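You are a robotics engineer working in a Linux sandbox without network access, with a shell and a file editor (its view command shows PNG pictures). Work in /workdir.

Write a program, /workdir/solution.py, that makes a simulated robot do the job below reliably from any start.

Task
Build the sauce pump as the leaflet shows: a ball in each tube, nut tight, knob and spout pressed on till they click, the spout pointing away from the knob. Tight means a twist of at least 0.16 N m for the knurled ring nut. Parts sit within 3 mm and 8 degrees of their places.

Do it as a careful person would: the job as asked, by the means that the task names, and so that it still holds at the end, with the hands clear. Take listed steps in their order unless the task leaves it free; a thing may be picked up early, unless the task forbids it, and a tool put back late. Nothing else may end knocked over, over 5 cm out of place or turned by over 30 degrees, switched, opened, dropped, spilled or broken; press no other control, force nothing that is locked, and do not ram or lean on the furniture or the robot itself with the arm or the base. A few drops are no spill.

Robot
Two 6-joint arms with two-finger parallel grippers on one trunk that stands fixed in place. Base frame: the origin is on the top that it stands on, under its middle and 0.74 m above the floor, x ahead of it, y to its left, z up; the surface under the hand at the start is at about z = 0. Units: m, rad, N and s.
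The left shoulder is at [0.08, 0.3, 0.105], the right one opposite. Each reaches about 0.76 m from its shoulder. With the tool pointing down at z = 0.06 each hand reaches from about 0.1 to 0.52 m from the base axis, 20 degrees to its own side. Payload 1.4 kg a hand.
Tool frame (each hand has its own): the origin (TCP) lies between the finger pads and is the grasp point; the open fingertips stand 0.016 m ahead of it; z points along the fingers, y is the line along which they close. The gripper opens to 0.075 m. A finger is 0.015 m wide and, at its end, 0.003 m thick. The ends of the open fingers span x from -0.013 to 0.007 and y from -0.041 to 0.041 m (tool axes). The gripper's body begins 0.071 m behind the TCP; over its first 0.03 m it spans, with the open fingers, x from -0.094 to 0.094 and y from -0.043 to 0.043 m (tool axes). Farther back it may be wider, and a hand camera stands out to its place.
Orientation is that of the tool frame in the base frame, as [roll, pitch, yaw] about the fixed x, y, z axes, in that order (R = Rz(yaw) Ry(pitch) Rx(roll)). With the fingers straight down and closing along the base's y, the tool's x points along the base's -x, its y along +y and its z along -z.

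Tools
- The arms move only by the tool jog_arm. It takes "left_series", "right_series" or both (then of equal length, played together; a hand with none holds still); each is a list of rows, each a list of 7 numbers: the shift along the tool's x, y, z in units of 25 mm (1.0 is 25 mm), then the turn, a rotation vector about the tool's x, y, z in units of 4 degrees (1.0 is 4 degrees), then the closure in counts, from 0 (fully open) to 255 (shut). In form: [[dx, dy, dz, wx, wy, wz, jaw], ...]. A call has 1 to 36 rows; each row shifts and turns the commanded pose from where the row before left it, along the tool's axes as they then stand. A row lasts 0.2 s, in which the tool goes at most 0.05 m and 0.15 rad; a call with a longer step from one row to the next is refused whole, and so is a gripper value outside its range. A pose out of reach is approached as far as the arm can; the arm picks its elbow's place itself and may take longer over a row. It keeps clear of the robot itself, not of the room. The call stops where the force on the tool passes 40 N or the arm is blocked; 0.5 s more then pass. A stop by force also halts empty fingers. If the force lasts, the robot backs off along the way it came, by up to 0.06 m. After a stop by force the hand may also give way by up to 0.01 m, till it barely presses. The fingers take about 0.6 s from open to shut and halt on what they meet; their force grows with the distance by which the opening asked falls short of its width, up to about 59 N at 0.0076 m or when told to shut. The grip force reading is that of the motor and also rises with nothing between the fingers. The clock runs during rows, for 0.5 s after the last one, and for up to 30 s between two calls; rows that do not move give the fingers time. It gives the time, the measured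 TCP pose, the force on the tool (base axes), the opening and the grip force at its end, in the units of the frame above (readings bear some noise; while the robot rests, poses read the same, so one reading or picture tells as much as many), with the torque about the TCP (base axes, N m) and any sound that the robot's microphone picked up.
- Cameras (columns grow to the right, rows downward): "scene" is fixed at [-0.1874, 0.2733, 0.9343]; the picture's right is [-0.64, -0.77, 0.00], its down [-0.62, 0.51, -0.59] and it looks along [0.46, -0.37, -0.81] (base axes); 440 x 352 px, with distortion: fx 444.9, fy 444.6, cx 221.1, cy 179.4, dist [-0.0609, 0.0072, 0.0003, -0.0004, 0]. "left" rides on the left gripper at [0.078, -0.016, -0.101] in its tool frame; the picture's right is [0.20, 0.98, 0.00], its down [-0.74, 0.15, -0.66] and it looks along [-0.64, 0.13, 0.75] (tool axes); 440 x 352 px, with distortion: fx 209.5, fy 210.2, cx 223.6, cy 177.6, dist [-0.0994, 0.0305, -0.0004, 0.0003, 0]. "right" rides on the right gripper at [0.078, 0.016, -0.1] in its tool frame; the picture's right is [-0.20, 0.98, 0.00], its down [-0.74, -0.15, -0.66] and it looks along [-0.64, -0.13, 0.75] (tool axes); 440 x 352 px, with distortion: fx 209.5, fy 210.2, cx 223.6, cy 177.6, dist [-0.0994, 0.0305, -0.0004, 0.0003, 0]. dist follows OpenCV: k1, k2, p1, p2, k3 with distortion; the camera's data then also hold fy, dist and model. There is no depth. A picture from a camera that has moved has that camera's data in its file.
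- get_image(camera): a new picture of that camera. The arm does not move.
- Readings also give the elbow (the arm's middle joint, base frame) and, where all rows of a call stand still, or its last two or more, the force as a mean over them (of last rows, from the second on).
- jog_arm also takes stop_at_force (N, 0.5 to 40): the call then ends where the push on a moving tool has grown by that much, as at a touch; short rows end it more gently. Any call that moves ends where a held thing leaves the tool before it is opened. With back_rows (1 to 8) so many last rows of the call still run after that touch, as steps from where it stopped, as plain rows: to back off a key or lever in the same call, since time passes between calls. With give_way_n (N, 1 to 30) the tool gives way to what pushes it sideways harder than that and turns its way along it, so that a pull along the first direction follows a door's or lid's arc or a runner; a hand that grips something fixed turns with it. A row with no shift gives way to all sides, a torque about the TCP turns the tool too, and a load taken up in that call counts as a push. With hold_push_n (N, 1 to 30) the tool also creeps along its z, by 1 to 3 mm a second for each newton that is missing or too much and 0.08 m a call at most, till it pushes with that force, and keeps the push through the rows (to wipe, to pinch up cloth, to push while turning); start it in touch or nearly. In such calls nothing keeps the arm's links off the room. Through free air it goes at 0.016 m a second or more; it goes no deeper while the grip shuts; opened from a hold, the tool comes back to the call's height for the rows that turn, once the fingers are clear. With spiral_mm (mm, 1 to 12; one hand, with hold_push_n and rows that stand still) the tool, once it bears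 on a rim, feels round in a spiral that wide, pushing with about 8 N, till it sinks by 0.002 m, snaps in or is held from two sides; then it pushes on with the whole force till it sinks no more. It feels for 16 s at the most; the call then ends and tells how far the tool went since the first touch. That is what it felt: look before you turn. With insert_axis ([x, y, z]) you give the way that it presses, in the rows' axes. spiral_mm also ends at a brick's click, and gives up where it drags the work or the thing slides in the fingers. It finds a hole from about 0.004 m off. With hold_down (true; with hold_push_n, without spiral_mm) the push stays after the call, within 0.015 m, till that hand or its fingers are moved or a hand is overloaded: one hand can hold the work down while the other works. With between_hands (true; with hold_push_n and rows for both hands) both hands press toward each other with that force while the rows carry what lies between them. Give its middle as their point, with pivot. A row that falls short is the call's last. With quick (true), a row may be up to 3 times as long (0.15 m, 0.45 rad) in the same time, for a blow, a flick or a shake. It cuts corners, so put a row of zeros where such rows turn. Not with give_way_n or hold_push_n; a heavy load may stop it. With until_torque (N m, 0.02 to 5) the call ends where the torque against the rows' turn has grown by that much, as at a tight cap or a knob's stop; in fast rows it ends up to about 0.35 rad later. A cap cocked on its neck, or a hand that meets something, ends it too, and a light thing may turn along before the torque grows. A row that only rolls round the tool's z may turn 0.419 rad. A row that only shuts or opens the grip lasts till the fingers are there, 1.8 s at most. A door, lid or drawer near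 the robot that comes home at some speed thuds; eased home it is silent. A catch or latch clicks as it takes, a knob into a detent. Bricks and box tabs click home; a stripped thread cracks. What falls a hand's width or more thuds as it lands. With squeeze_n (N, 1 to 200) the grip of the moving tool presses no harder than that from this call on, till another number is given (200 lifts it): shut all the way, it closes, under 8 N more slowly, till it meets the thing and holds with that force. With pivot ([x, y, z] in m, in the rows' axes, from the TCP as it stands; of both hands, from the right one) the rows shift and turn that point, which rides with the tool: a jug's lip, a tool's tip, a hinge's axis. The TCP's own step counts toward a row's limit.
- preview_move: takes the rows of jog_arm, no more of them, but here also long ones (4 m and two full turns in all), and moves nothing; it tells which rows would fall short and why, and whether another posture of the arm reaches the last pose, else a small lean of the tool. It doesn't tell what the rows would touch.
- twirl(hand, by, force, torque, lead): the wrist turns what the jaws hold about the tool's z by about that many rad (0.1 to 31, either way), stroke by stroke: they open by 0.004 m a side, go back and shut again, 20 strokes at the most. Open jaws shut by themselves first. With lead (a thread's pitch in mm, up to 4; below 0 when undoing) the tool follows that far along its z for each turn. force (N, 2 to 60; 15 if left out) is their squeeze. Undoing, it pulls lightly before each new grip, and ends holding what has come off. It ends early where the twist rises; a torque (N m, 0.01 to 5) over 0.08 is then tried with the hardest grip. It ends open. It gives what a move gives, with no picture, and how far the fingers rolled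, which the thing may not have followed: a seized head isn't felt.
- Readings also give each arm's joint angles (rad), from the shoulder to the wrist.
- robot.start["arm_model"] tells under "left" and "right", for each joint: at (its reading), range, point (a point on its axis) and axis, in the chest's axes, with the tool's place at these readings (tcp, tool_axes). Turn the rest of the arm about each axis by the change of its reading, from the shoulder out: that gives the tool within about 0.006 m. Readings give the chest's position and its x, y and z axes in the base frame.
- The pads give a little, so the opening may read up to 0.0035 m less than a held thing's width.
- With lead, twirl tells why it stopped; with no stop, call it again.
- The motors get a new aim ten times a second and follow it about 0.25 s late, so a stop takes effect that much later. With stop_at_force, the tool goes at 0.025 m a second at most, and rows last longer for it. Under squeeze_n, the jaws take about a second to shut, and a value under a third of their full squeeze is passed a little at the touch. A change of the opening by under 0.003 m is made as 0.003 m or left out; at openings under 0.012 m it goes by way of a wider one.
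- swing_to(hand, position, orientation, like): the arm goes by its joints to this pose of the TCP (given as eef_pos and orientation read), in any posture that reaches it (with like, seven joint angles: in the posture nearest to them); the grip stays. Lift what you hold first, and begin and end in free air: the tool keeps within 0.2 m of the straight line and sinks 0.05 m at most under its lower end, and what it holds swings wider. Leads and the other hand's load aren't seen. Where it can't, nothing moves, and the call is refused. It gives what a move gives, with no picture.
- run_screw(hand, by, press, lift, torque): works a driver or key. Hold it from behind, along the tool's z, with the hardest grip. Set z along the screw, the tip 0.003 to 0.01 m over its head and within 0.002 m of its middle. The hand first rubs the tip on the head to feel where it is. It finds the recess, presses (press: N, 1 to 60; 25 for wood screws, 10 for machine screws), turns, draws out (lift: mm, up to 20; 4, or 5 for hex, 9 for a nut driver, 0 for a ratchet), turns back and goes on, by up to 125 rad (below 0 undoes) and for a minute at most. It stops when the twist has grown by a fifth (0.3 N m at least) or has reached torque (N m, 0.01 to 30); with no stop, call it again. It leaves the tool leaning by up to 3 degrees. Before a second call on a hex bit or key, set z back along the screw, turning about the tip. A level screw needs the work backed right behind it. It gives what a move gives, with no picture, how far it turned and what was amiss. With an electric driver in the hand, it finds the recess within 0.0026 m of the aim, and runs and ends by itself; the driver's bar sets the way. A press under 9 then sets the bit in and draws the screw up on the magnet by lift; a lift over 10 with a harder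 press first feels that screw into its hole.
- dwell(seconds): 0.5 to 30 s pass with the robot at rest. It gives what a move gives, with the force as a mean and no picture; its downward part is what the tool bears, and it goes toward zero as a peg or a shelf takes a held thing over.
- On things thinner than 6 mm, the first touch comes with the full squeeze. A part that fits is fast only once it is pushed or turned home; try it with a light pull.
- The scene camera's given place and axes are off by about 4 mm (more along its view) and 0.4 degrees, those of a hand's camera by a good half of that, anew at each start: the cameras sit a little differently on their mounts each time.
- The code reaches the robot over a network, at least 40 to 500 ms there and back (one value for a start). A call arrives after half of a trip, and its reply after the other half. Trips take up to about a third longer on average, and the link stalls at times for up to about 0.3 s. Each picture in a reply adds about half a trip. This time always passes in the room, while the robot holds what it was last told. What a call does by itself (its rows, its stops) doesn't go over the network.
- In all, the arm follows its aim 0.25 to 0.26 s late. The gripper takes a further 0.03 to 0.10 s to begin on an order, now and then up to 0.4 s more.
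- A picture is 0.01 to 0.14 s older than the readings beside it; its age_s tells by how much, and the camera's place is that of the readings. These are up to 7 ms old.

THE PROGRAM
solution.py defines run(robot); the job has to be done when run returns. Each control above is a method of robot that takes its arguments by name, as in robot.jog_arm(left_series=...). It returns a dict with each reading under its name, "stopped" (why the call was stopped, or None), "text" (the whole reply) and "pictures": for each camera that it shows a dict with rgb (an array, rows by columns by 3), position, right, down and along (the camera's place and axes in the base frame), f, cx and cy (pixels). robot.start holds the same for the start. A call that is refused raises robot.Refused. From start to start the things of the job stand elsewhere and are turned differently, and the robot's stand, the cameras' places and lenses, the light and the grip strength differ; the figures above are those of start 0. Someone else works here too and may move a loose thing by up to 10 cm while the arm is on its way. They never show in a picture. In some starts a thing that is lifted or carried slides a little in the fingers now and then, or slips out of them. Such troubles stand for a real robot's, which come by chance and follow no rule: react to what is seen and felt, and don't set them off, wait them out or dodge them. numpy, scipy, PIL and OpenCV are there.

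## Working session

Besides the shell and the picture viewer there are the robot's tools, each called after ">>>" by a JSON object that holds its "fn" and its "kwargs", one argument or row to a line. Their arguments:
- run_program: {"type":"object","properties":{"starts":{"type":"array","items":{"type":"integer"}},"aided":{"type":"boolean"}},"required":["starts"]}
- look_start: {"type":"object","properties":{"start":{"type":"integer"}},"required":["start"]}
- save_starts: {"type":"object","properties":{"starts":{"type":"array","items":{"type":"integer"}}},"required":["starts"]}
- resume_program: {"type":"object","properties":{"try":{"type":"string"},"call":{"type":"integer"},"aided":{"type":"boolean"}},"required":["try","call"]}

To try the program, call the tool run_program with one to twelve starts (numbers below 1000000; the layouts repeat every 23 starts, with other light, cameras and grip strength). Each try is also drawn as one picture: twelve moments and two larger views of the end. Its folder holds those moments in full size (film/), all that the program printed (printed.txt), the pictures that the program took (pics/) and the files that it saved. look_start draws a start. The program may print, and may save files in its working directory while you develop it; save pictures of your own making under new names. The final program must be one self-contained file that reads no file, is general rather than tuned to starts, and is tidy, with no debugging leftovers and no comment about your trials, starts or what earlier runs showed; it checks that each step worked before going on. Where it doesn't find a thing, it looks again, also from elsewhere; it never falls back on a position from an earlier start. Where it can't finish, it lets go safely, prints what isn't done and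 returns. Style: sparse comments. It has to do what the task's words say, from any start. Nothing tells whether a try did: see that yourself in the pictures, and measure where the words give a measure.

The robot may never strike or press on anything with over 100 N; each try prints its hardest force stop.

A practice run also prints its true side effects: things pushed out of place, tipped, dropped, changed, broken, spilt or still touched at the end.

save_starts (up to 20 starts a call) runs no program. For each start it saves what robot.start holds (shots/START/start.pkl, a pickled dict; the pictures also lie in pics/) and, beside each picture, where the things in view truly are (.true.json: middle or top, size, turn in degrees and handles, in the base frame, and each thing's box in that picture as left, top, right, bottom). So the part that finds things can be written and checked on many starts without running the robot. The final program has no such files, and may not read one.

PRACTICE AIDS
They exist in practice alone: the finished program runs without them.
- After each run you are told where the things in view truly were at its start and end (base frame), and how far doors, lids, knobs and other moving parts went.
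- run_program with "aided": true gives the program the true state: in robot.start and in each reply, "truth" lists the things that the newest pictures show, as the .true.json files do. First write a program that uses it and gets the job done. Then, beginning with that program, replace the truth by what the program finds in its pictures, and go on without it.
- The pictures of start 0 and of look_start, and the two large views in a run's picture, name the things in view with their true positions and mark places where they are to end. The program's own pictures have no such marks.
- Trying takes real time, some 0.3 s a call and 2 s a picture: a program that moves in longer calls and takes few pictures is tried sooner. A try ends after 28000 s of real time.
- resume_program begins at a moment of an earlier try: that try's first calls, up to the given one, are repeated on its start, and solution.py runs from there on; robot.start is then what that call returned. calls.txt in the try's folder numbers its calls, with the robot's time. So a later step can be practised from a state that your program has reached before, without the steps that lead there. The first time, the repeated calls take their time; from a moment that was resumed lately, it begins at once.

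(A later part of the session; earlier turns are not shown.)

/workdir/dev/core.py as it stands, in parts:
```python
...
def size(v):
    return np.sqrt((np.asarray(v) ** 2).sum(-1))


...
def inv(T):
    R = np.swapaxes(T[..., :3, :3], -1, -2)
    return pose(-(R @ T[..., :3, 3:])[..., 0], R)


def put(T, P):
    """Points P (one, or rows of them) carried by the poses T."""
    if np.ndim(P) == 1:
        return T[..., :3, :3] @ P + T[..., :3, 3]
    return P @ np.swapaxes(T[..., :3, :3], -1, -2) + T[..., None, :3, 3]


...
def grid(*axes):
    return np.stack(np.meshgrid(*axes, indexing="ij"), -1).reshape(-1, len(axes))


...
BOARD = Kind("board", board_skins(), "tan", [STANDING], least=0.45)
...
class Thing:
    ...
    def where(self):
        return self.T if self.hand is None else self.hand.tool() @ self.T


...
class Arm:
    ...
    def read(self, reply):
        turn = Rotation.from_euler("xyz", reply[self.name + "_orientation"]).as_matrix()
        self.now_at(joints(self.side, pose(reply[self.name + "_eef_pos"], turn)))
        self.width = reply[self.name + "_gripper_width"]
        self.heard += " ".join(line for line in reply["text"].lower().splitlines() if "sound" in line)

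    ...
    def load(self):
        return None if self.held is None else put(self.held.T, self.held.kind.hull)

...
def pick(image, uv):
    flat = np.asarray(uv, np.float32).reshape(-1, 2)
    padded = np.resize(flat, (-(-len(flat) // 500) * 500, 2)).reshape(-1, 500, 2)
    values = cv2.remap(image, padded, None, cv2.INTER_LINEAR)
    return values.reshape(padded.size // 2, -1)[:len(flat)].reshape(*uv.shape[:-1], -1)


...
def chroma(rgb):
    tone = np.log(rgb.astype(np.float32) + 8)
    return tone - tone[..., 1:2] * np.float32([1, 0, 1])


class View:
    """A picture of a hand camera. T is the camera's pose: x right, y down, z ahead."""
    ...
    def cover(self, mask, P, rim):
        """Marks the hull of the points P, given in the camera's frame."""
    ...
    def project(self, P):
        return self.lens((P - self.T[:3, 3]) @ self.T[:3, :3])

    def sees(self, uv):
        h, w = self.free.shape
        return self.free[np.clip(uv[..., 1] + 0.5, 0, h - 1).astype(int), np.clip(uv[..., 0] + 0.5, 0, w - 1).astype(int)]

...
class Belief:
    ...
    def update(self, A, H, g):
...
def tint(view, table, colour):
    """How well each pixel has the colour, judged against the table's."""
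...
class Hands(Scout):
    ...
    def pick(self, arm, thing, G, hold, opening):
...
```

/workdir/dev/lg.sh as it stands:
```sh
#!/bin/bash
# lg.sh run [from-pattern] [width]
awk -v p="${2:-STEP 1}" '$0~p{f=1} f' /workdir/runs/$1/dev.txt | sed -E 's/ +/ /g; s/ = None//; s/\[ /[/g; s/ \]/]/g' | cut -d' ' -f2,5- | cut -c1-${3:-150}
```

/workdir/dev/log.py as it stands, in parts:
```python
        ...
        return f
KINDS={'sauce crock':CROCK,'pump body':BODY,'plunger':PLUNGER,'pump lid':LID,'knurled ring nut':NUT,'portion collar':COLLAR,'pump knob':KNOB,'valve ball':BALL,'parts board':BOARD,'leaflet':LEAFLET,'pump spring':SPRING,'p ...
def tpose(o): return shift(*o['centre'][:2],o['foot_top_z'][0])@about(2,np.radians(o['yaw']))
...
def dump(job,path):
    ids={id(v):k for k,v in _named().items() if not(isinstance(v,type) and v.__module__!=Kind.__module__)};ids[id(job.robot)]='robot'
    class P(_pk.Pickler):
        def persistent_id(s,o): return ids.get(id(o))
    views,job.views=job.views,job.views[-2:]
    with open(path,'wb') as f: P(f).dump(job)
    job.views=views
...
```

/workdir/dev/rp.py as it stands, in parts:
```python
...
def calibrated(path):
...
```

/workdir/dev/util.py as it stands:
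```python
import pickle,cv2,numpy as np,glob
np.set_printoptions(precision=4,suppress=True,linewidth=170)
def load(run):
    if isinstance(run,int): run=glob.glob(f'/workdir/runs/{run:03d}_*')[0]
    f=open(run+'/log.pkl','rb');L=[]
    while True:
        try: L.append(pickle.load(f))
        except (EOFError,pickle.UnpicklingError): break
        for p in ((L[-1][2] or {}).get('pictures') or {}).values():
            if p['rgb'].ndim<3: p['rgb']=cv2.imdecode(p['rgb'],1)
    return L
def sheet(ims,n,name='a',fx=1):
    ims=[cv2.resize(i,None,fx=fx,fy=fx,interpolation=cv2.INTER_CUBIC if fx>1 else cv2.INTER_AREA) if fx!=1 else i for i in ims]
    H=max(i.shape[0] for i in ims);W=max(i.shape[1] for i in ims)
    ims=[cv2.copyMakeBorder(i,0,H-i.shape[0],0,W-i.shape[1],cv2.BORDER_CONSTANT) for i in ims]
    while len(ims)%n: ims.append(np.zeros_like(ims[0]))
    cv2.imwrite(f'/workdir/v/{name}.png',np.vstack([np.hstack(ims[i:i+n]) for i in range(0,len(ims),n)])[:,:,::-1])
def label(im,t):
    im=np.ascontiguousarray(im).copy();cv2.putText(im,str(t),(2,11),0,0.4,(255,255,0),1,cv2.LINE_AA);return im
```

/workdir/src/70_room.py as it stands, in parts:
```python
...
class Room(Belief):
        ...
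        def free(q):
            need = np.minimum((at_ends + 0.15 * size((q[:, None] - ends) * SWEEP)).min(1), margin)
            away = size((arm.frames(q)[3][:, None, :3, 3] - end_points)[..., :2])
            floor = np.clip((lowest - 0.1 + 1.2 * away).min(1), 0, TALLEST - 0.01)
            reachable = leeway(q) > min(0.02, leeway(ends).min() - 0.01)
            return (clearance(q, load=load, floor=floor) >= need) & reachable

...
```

View /workdir/v/a.png

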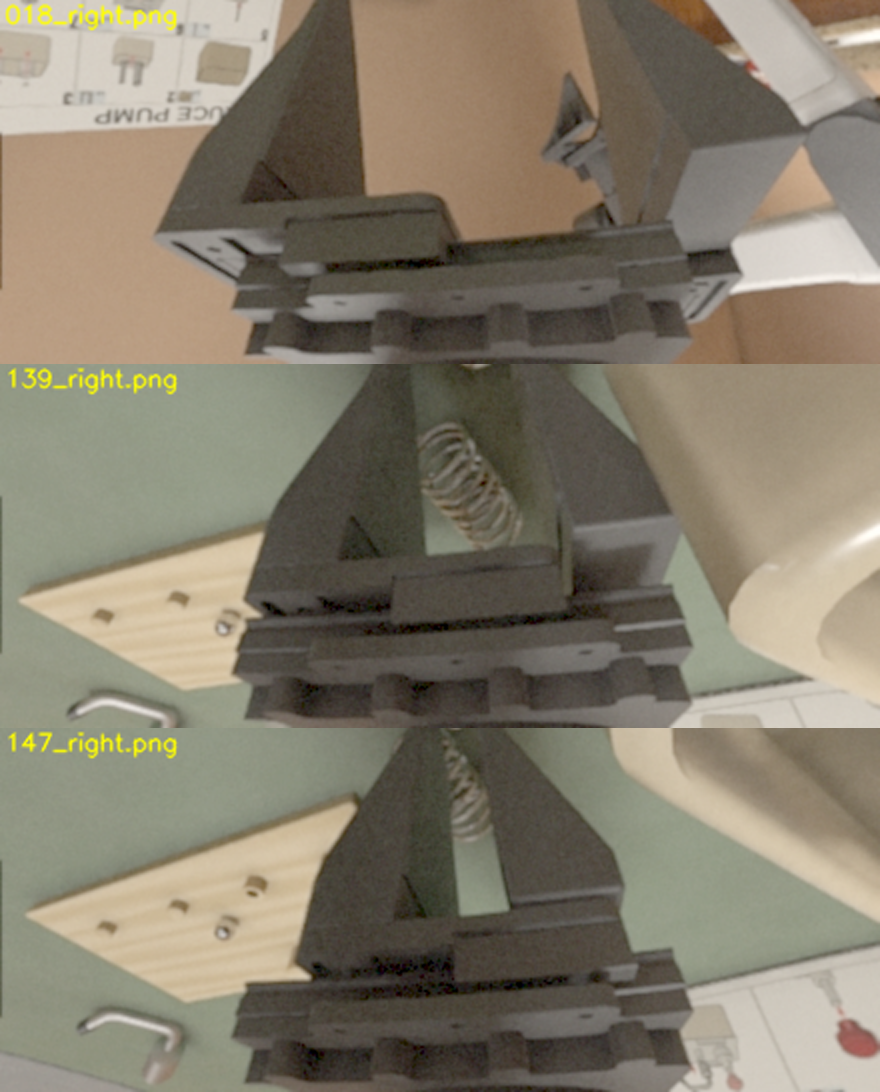

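```bash
cd /workdir && dev/lg.sh 015_start5 "STEP 1" 130 | grep -v "^[0-9]* reach" | head -50; echo; dev/lg.sh 015_start3 "STEP 2" 130 | grep -v "^[0-9]* reach"; dev/lg.sh 015_start3 "locate spout" 130 | grep -v " look "| head -24
```

```text
74 ==== STEP 1 body
74 plan body seat = (right T[-30.9 1.8 117.2]l158y90 . 0.056 seat 1) T[-30.9 1.8 117.2]l158y90
74 > pick right body T[-30.9 1.8 117.2]l158y90 . 0.056
76 look right body = True croc-4 lid+37 nut+46 body+47/0.3mm
78 look right body = True croc-2 lid+35 nut+50 body+42/0.5mm
84 look right body = True croc-6 lid+42 nut+65 body+46/0.7mm
90 look right body = True croc-8 lid+42 nut+50 body+45/0.2mm
92 look right body = True croc-6 lid+46 nut+56 body+44/0.2mm
93 set_jaw 0 200 w 34.6
95 look right body = True croc-3 lid+50 nut+45 body+44/0.5mm held T[42.1 31. 108.7]l158y90
95 plan body seat = (right T[-30.7 2.5 116.6]l158y90 . 0.000 seat 1) T[-30.7 2.5 116.6]l158y90
95 > lower right seat 1
97 look right body = True leaf+76 boar+64 croc-2 knob+60 lid+32 plun+45 body+44/0.1mm held T[42. 31. 108.7]l158y90
101 look right body = True leaf+75 boar+63 croc-2 knob+61 lid+31 plun+47 body+47/0.1mm held T[42. 30.9 108.7]l158y90
107 look right body = True leaf+77 boar+65 croc-3 knob+61 lid+37 plun+48 body+50/0.0mm held T[42. 30.9 108.7]l157y90
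113 look right body = True leaf+75 boar+62 croc-3 knob+59 lid+33 plun+52 body+48/0.1mm held T[41.9 30.9 108.8]l158y90
119 look right body = True leaf+79 boar+59 croc-3 knob+59 lid+39 plun+50 body+51/0.1mm held T[41.8 30.9 108.8]l157y90
125 look right body = True leaf+79 boar+57 croc-5 knob+62 lid+38 plun+52 body+35/0.4mm held T[42.2 30.9 108.6]l157y90
131 look right body = True leaf+79 boar+62 croc-4 knob+63 lid+39 plun+54 body+35/0.5mm held T[42.6 30.8 108.5]l157y90
131 > enter right seat 1
132 height right seat 1 = 0.019
132 enter right seat 1 = True
132 height right seat 1 = 0.019
133 > release right 0.048
134 set_jaw 0.048 w 47.5
137 look right body = True boar+63 croc-5 knob+64 lid+43 plun+50 body+46/5.1mm
137 truth crock [0.4, -0.111] [0.0, 0.11] y-58 t0
137 ==== STEP 2 first_ball
137 plan ball seat = (right T[-0.9 -0.9 18.8]l165y45 . 0.033 seat 10) T[-0.9 -0.9 18.8]l165y45
137 > pick right ball T[-0.9 -0.9 18.8]l165y45 . 0.033
139 look right ball = True boar+62 ball+30/1.4mm
145 look right ball = True boar+66 ball+29/0.2mm
147 look right ball = True boar+63 ball+27/0.4mm
153 look right ball = True boar+64 ball+38/0.3mm
159 look right ball = True boar+70 ball+41/0.5mm
165 look right ball = True boar+71 ball+42/0.2mm
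166 set_jaw 0 20 w 11.6
168 look right ball boar+65 knob+50 held T[-4.3 -0. 18.5]l165y46
168 !! pick the ball has slipped
168 TROUBLE the ball has slipped
168 <run_path>.Trouble: the ball has slipped


129 ==== STEP 2 first_ball
129 plan ball seat = (right T[1.8 3. 17.7]l172y60 . 0.033 seat 3) T[1.8 3. 17.7]l172y60
129 > pick right ball T[1.8 3. 17.7]l172y60 . 0.033
131 look right ball = True boar+49 knob+66 coll+65 coll+65 ball+58 ball+37/0.6mm
135 look right ball = True boar-44 knob+76 coll+71 ball+58 ball+43/0.4mm
141 look right ball = True boar-42 coll+71 ball+60 ball+44/0.2mm
147 look right ball = True boar-41 coll+71 ball+56 ball+39/0.3mm
153 look right ball = True boar-42 coll+71 ball+61 ball+40/0.2mm
154 set_jaw 0 20 w 10.3
156 look right ball boar+50 knob+79 coll+73 ball+57 held T[-0.8 0. 19.6]l172y60
156 !! pick the ball has slipped
156 TROUBLE the ball has slipped
156 <run_path>.Trouble: the ball has slipped

41 > locate spout None
41 best_guess spout . spout None = (0.419 0.242 T[283.9 -65.3 16.3]l95y3 0.150)
43 best_guess spout . spout None = (0.651 0.272 T[283.7 -70.3 19.5]l92y6 0.150)
45 best_guess spout . spout None = (0.765 0.269 T[288.6 -70. 27.3]l98y1 0.150)
48 best_guess spout . spout None = (0.801 0.288 T[279.1 -65.4 26.1]l100y-4 0.150)
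51 best_guess spout . spout None = (1.021 0.370 T[289.4 -72.7 31.5]l103y6 0.150)
53 best_guess spout . spout None = (1.096 0.262 T[284.5 -66.3 29.3]l102y-2 0.150)
55 best_guess spout . spout None = (1.189 0.391 T[287.2 -69.5 35.7]l106y3 0.150)
57 best_guess spout . spout None = (1.275 0.162 T[349.7 -107.2 60.9]l135y124 0.150)
59 best_guess spout . spout None = (1.427 0.345 T[284.4 -66.5 35.8]l103y-0 0.150)
59 > locate spring None
59 best_guess spring . spring None = (1.651 0.240 T[331. -72.7 13.1]l86y112 0.100)
61 best_guess spring . spring None = (1.890 0.214 T[318.4 -59.4 8.3]l70y117 0.100)
63 best_guess spring . spring None = (1.495 0.264 T[330.3 -100.9 9.4]l88y112 0.100)
66 best_guess spring . spring None = (2.438 0.377 T[321.3 -65.5 16.7]l99y104 0.100)
66 > locate ball None
66 best_guess ball . ball None = (0.841 0.465 T[261.9 -348.2 -1.4]l0y61 0)
68 best_guess ball . ball None = (1.153 0.486 T[262. -347.9 -1.1]l0y56 0)
70 best_guess ball . ball None = (1.564 0.497 T[261.8 -347.7 -0.6]l0y104 0)
70 > locate ball None
70 best_guess ball . ball None = (1.106 0.540 T[288. -222.9 -1.]l0y-175 0)
72 best_guess ball . ball None = (1.515 0.589 T[288.4 -222.5 -1.1]l0y59 0)
72 truth crock [0.32, -0.086] [0.0, 0.11] y-69 t0
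72 things ['leafletT[637.8 -24.7 0.]l0y-75', 'boardT[393.4 -361.4 -0.1]l0y-79', 'crockT[319.9 -84.8 -0.1]l0y-68', 'knobT[527.7 -23
```

```bash
cd /workdir/dev && cat > cal_cache.py <<'E'
from rp import *
import sys
out={}
for a in sys.argv[1:]:
    room,V,tr=calibrated('/workdir/runs/'+a)
    V=V[:20]
    out[a]=([dict(rgb=v.rgb,T=v.T,f=v.f,c=v.c,k=v.k,free=v.free,arm=v.arm.name,found=v.found) for v in V],tr)
pickle.dump(out,open('/tmp/cal.pkl','wb'))
E
export OMP_NUM_THREADS=1 OPENBLAS_NUM_THREADS=1; python cal_cache.py 013_start{0,1,3,4,5,6,7,8,9,10,11} && cat > crops.py <<'E'
from rp import *
import sys
D=pickle.load(open('/tmp/cal.pkl','rb'));name=sys.argv[1];R=float(sys.argv[2]);N=int(sys.argv[3]);S=int(sys.argv[4]);ims=[]
def mk(d):
    v=View.__new__(View);v.__dict__.update(d);v.others=[];return v
for a,(V,tr) in D.items():
    for o in tr:
        if o['name']!=name: continue
        c=np.array(o['centre']);vs=[v for v in map(mk,V) if v.found and v.sees(v.project(c[None]))[0] and (inv(v.T)@np.r_[c,1])[2]>0]
        vs=sorted(vs,key=lambda v:size(v.T[:3,3]-c))[:N]
        row=[]
        for v in vs:
            uv=v.project(c[None])[0];r=210*R/(inv(v.T)@np.r_[c,1])[2];k=S/(2*r)
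            im=cv2.warpAffine(v.rgb,np.array([[k,0,S/2-k*uv[0]],[0,k,S/2-k*uv[1]]]),(S,S),flags=cv2.INTER_CUBIC)
            row.append(im)
        row+=[np.zeros((S,S,3),np.uint8)]*(N-len(row));row[0]=label(row[0],a[9:]);ims+=row
sheet(ims,int(sys.argv[5]))
E
python crops.py "valve ball" .0192 4 96 12
```

```text
(no output)
```

View /workdir/v/a.png

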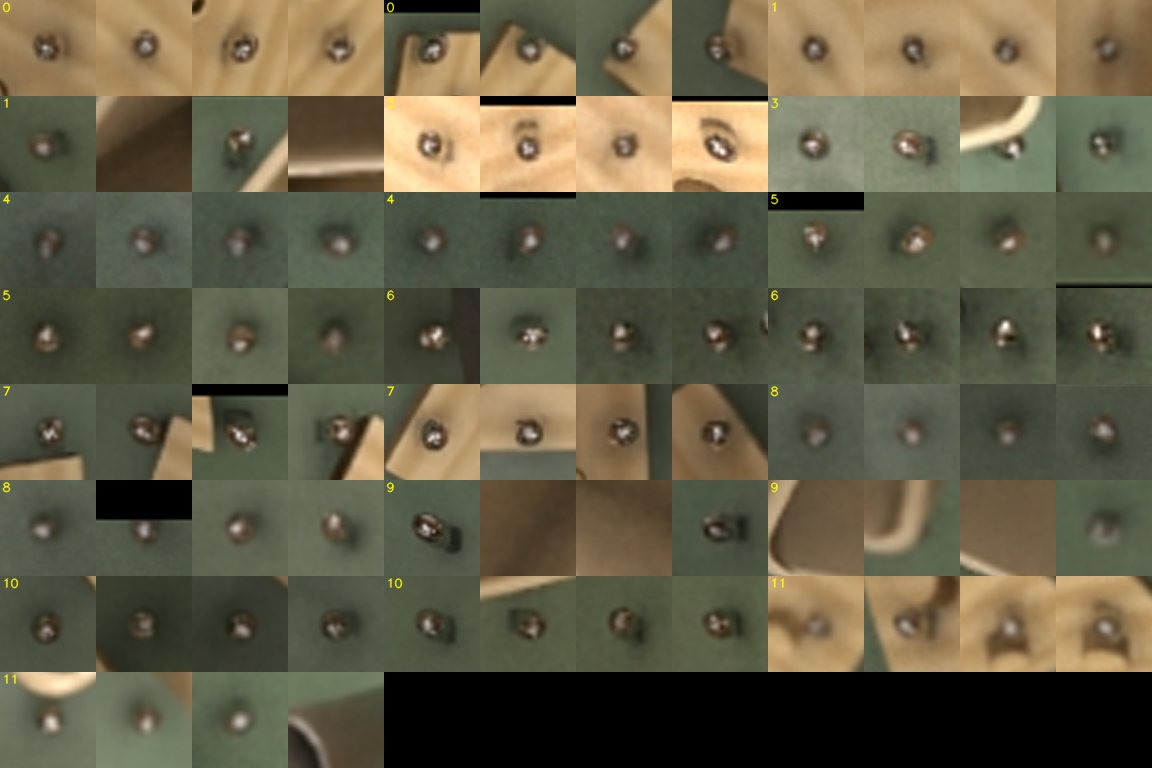

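```bash
cd /workdir/dev && python crops.py "pump spring" .04 3 120 9 && cp ../v/a.png ../v/b.png && python crops.py "pump spout" .075 3 140 9
```

```text
(no output)
```

View /workdir/v/b.png

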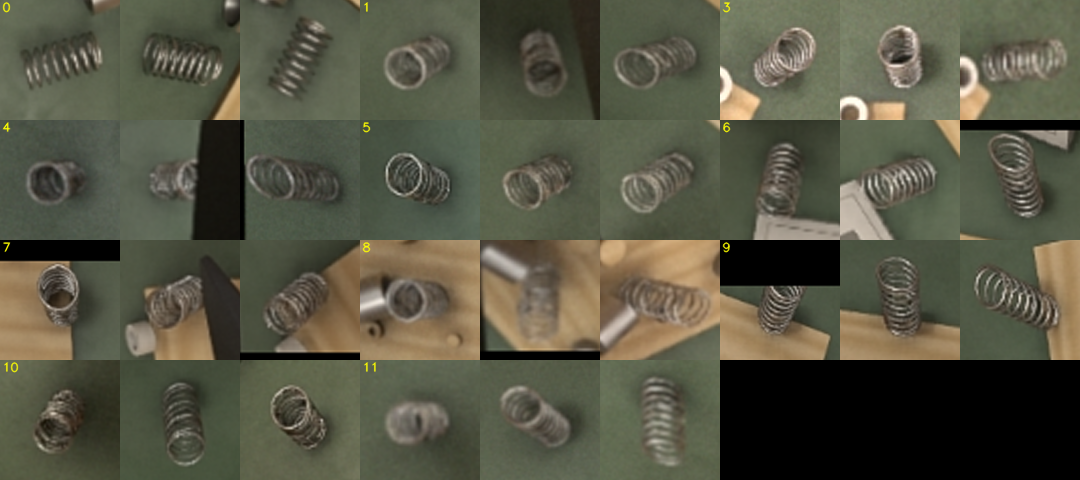

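View /workdir/v/a.png

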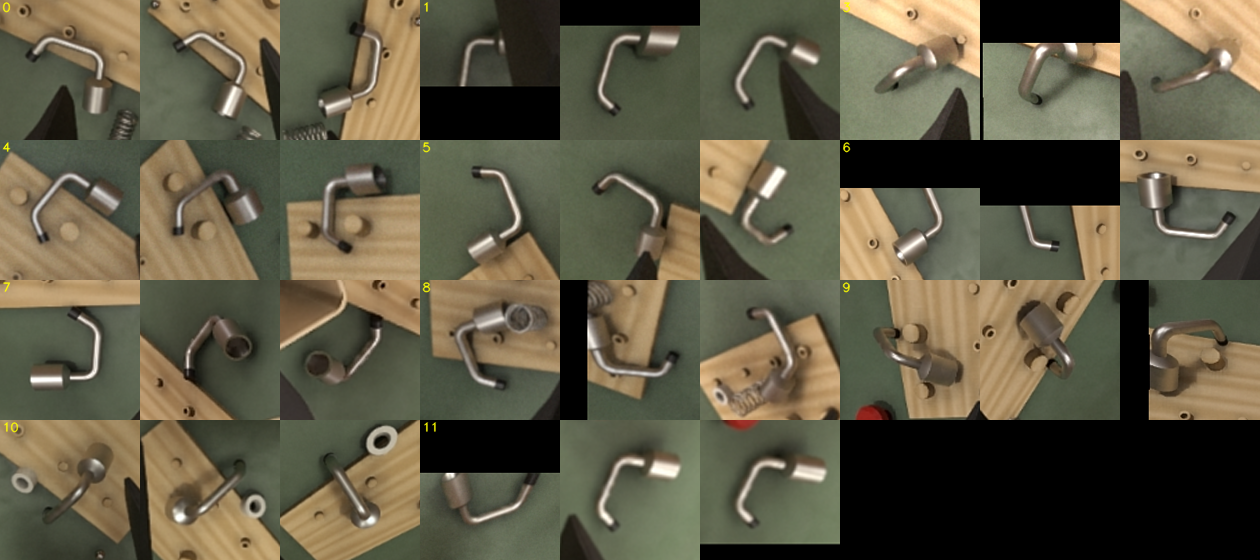

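```bash
cd /workdir/dev && cat > fg.py <<'E'
from rp import *
D=pickle.load(open('/tmp/cal.pkl','rb'))
def mk(d):
    v=View.__new__(View);v.__dict__.update(d);v.others=[];return v
def oddness(C,sample):
    X=C[sample][::5]
    mid=np.median(X,0);S=np.diag([.04,.3,.04])**2
    for _ in range(3):
        d=X-mid;Y=X[((d@np.linalg.inv(S))*d).sum(1)<7];mid=Y.mean(0);S=np.cov(Y.T)*1.2+np.diag([.008,.1,.008])**2
    d=C-mid
    return np.sqrt(((d@np.linalg.inv(S).astype('f'))*d).sum(2))
ims=[]
for a,k in (('013_start3',8),('013_start8',7),('013_start9',10),('013_start4',9),('013_start11',8),('013_start7',9)):
    V,tr=D[a];B=[tpose(o) for o in tr if o['name']=='parts board'][0]
    V=[mk(d) for d in V if d['found']];P=put(B,BOARD.hull)
    v=max(V,key=lambda v:v.sees(v.project(P)).mean()+.01*size(v.T[:3,3]-B[:3,3]))
    C=chroma(cv2.GaussianBlur(v.rgb,(0,0),.8))
    m=np.zeros(v.free.shape,np.uint8);v.cover(m,put(inv(v.T)@B,BOARD.shape.P),1)
    inner=cv2.erode(m,np.ones((9,9)))>0;outer=cv2.dilate(m,np.ones((5,5)))>0
    t=np.median(C[v.free&~outer],0)
    d1=oddness(C,v.free&~outer&(size((C-t)[...,::2])<.1));d2=oddness(C,v.free&inner)
    d=np.minimum(np.where(inner,99,d1),np.where(outer,d2,99))
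    f=np.clip((d-2.5)/3,0,1)
    old=tint(v,t,'steel')
    ims+=[v.rgb,np.uint8(np.dstack([f]*3)*255),np.uint8(np.dstack([old]*3)*255)]
sheet(ims,3,fx=.9)
E
python fg.py
```

```text
(no output)
```

View /workdir/v/a.png

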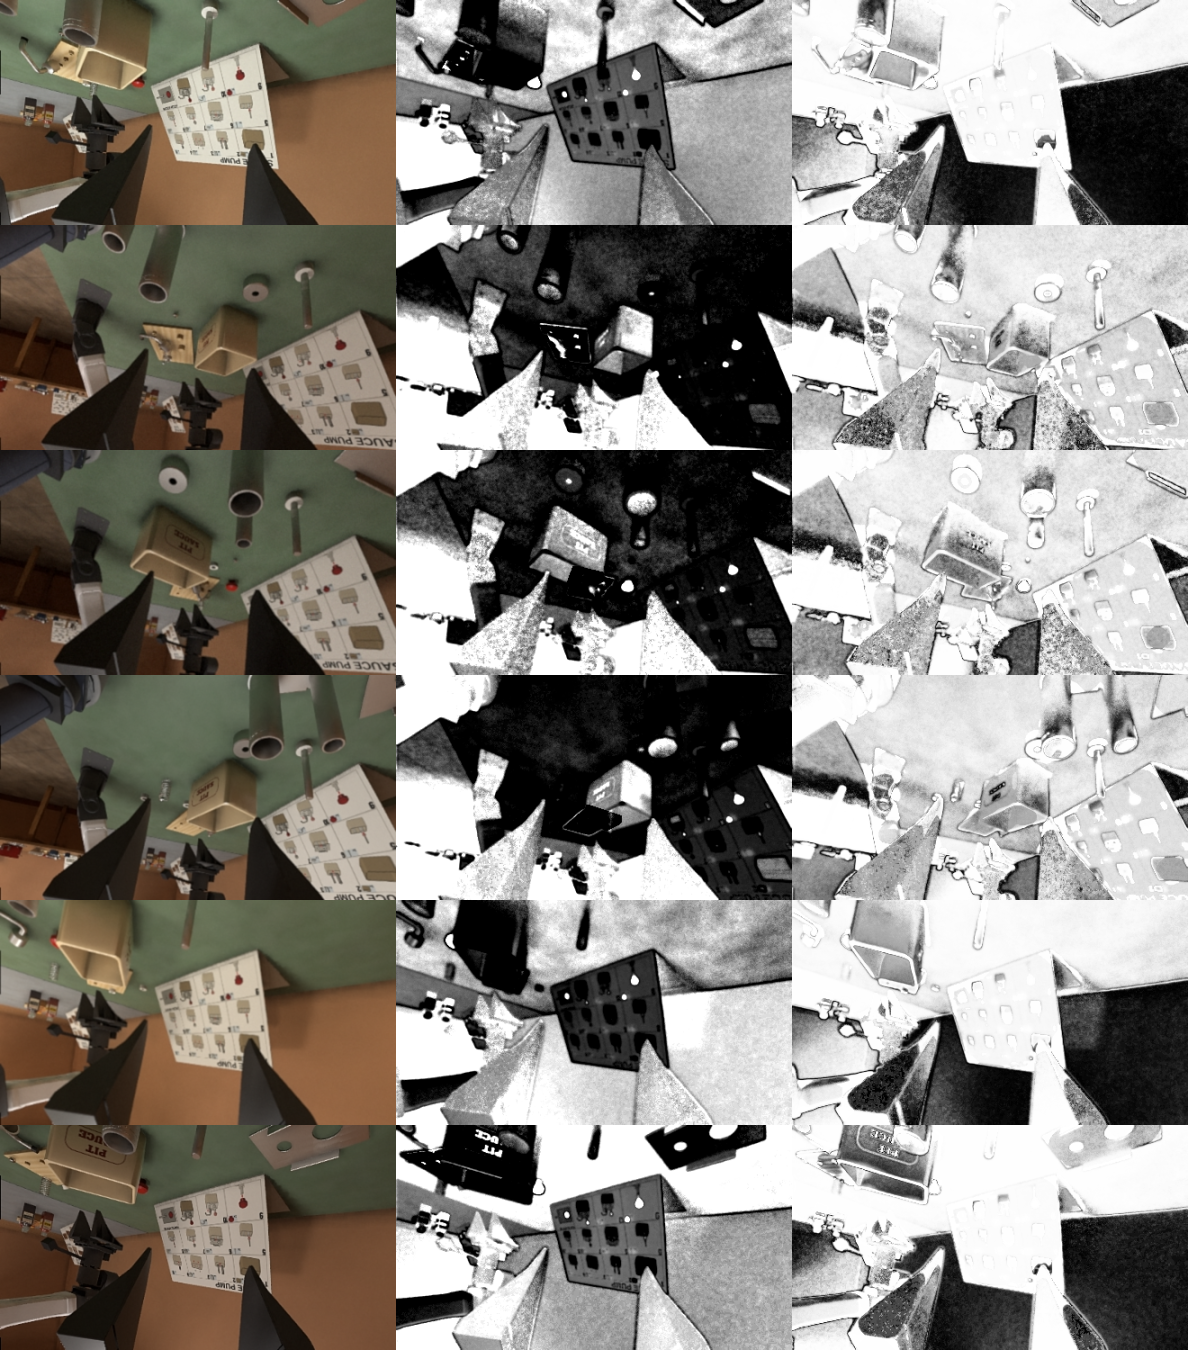

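```bash
cd /workdir/dev && python - <<'E'
s=open('fg.py').read()
s=s.replace("V=[mk(d) for d in V if d['found']]","V=[mk(d) for d in V if d['found'] and d['arm']=='right'];cells=grid(np.arange(.1,.5,.02),np.arange(-.45,.45,.02),[0]);t=np.median(np.vstack([chroma(pick(v.rgb,v.project(cells)))[v.sees(v.project(cells))] for v in V]),0)")
s=s.replace("+.01*size(v.T[:3,3]-B[:3,3])","-2*size(v.T[:3,3]-B[:3,3])").replace("    t=np.median(C[v.free&~outer],0)\n","").replace(",('013_start11',8),('013_start7',9)","")
open('fg.py','w').write(s)
E
python fg.py
```

```text
(no output)
```

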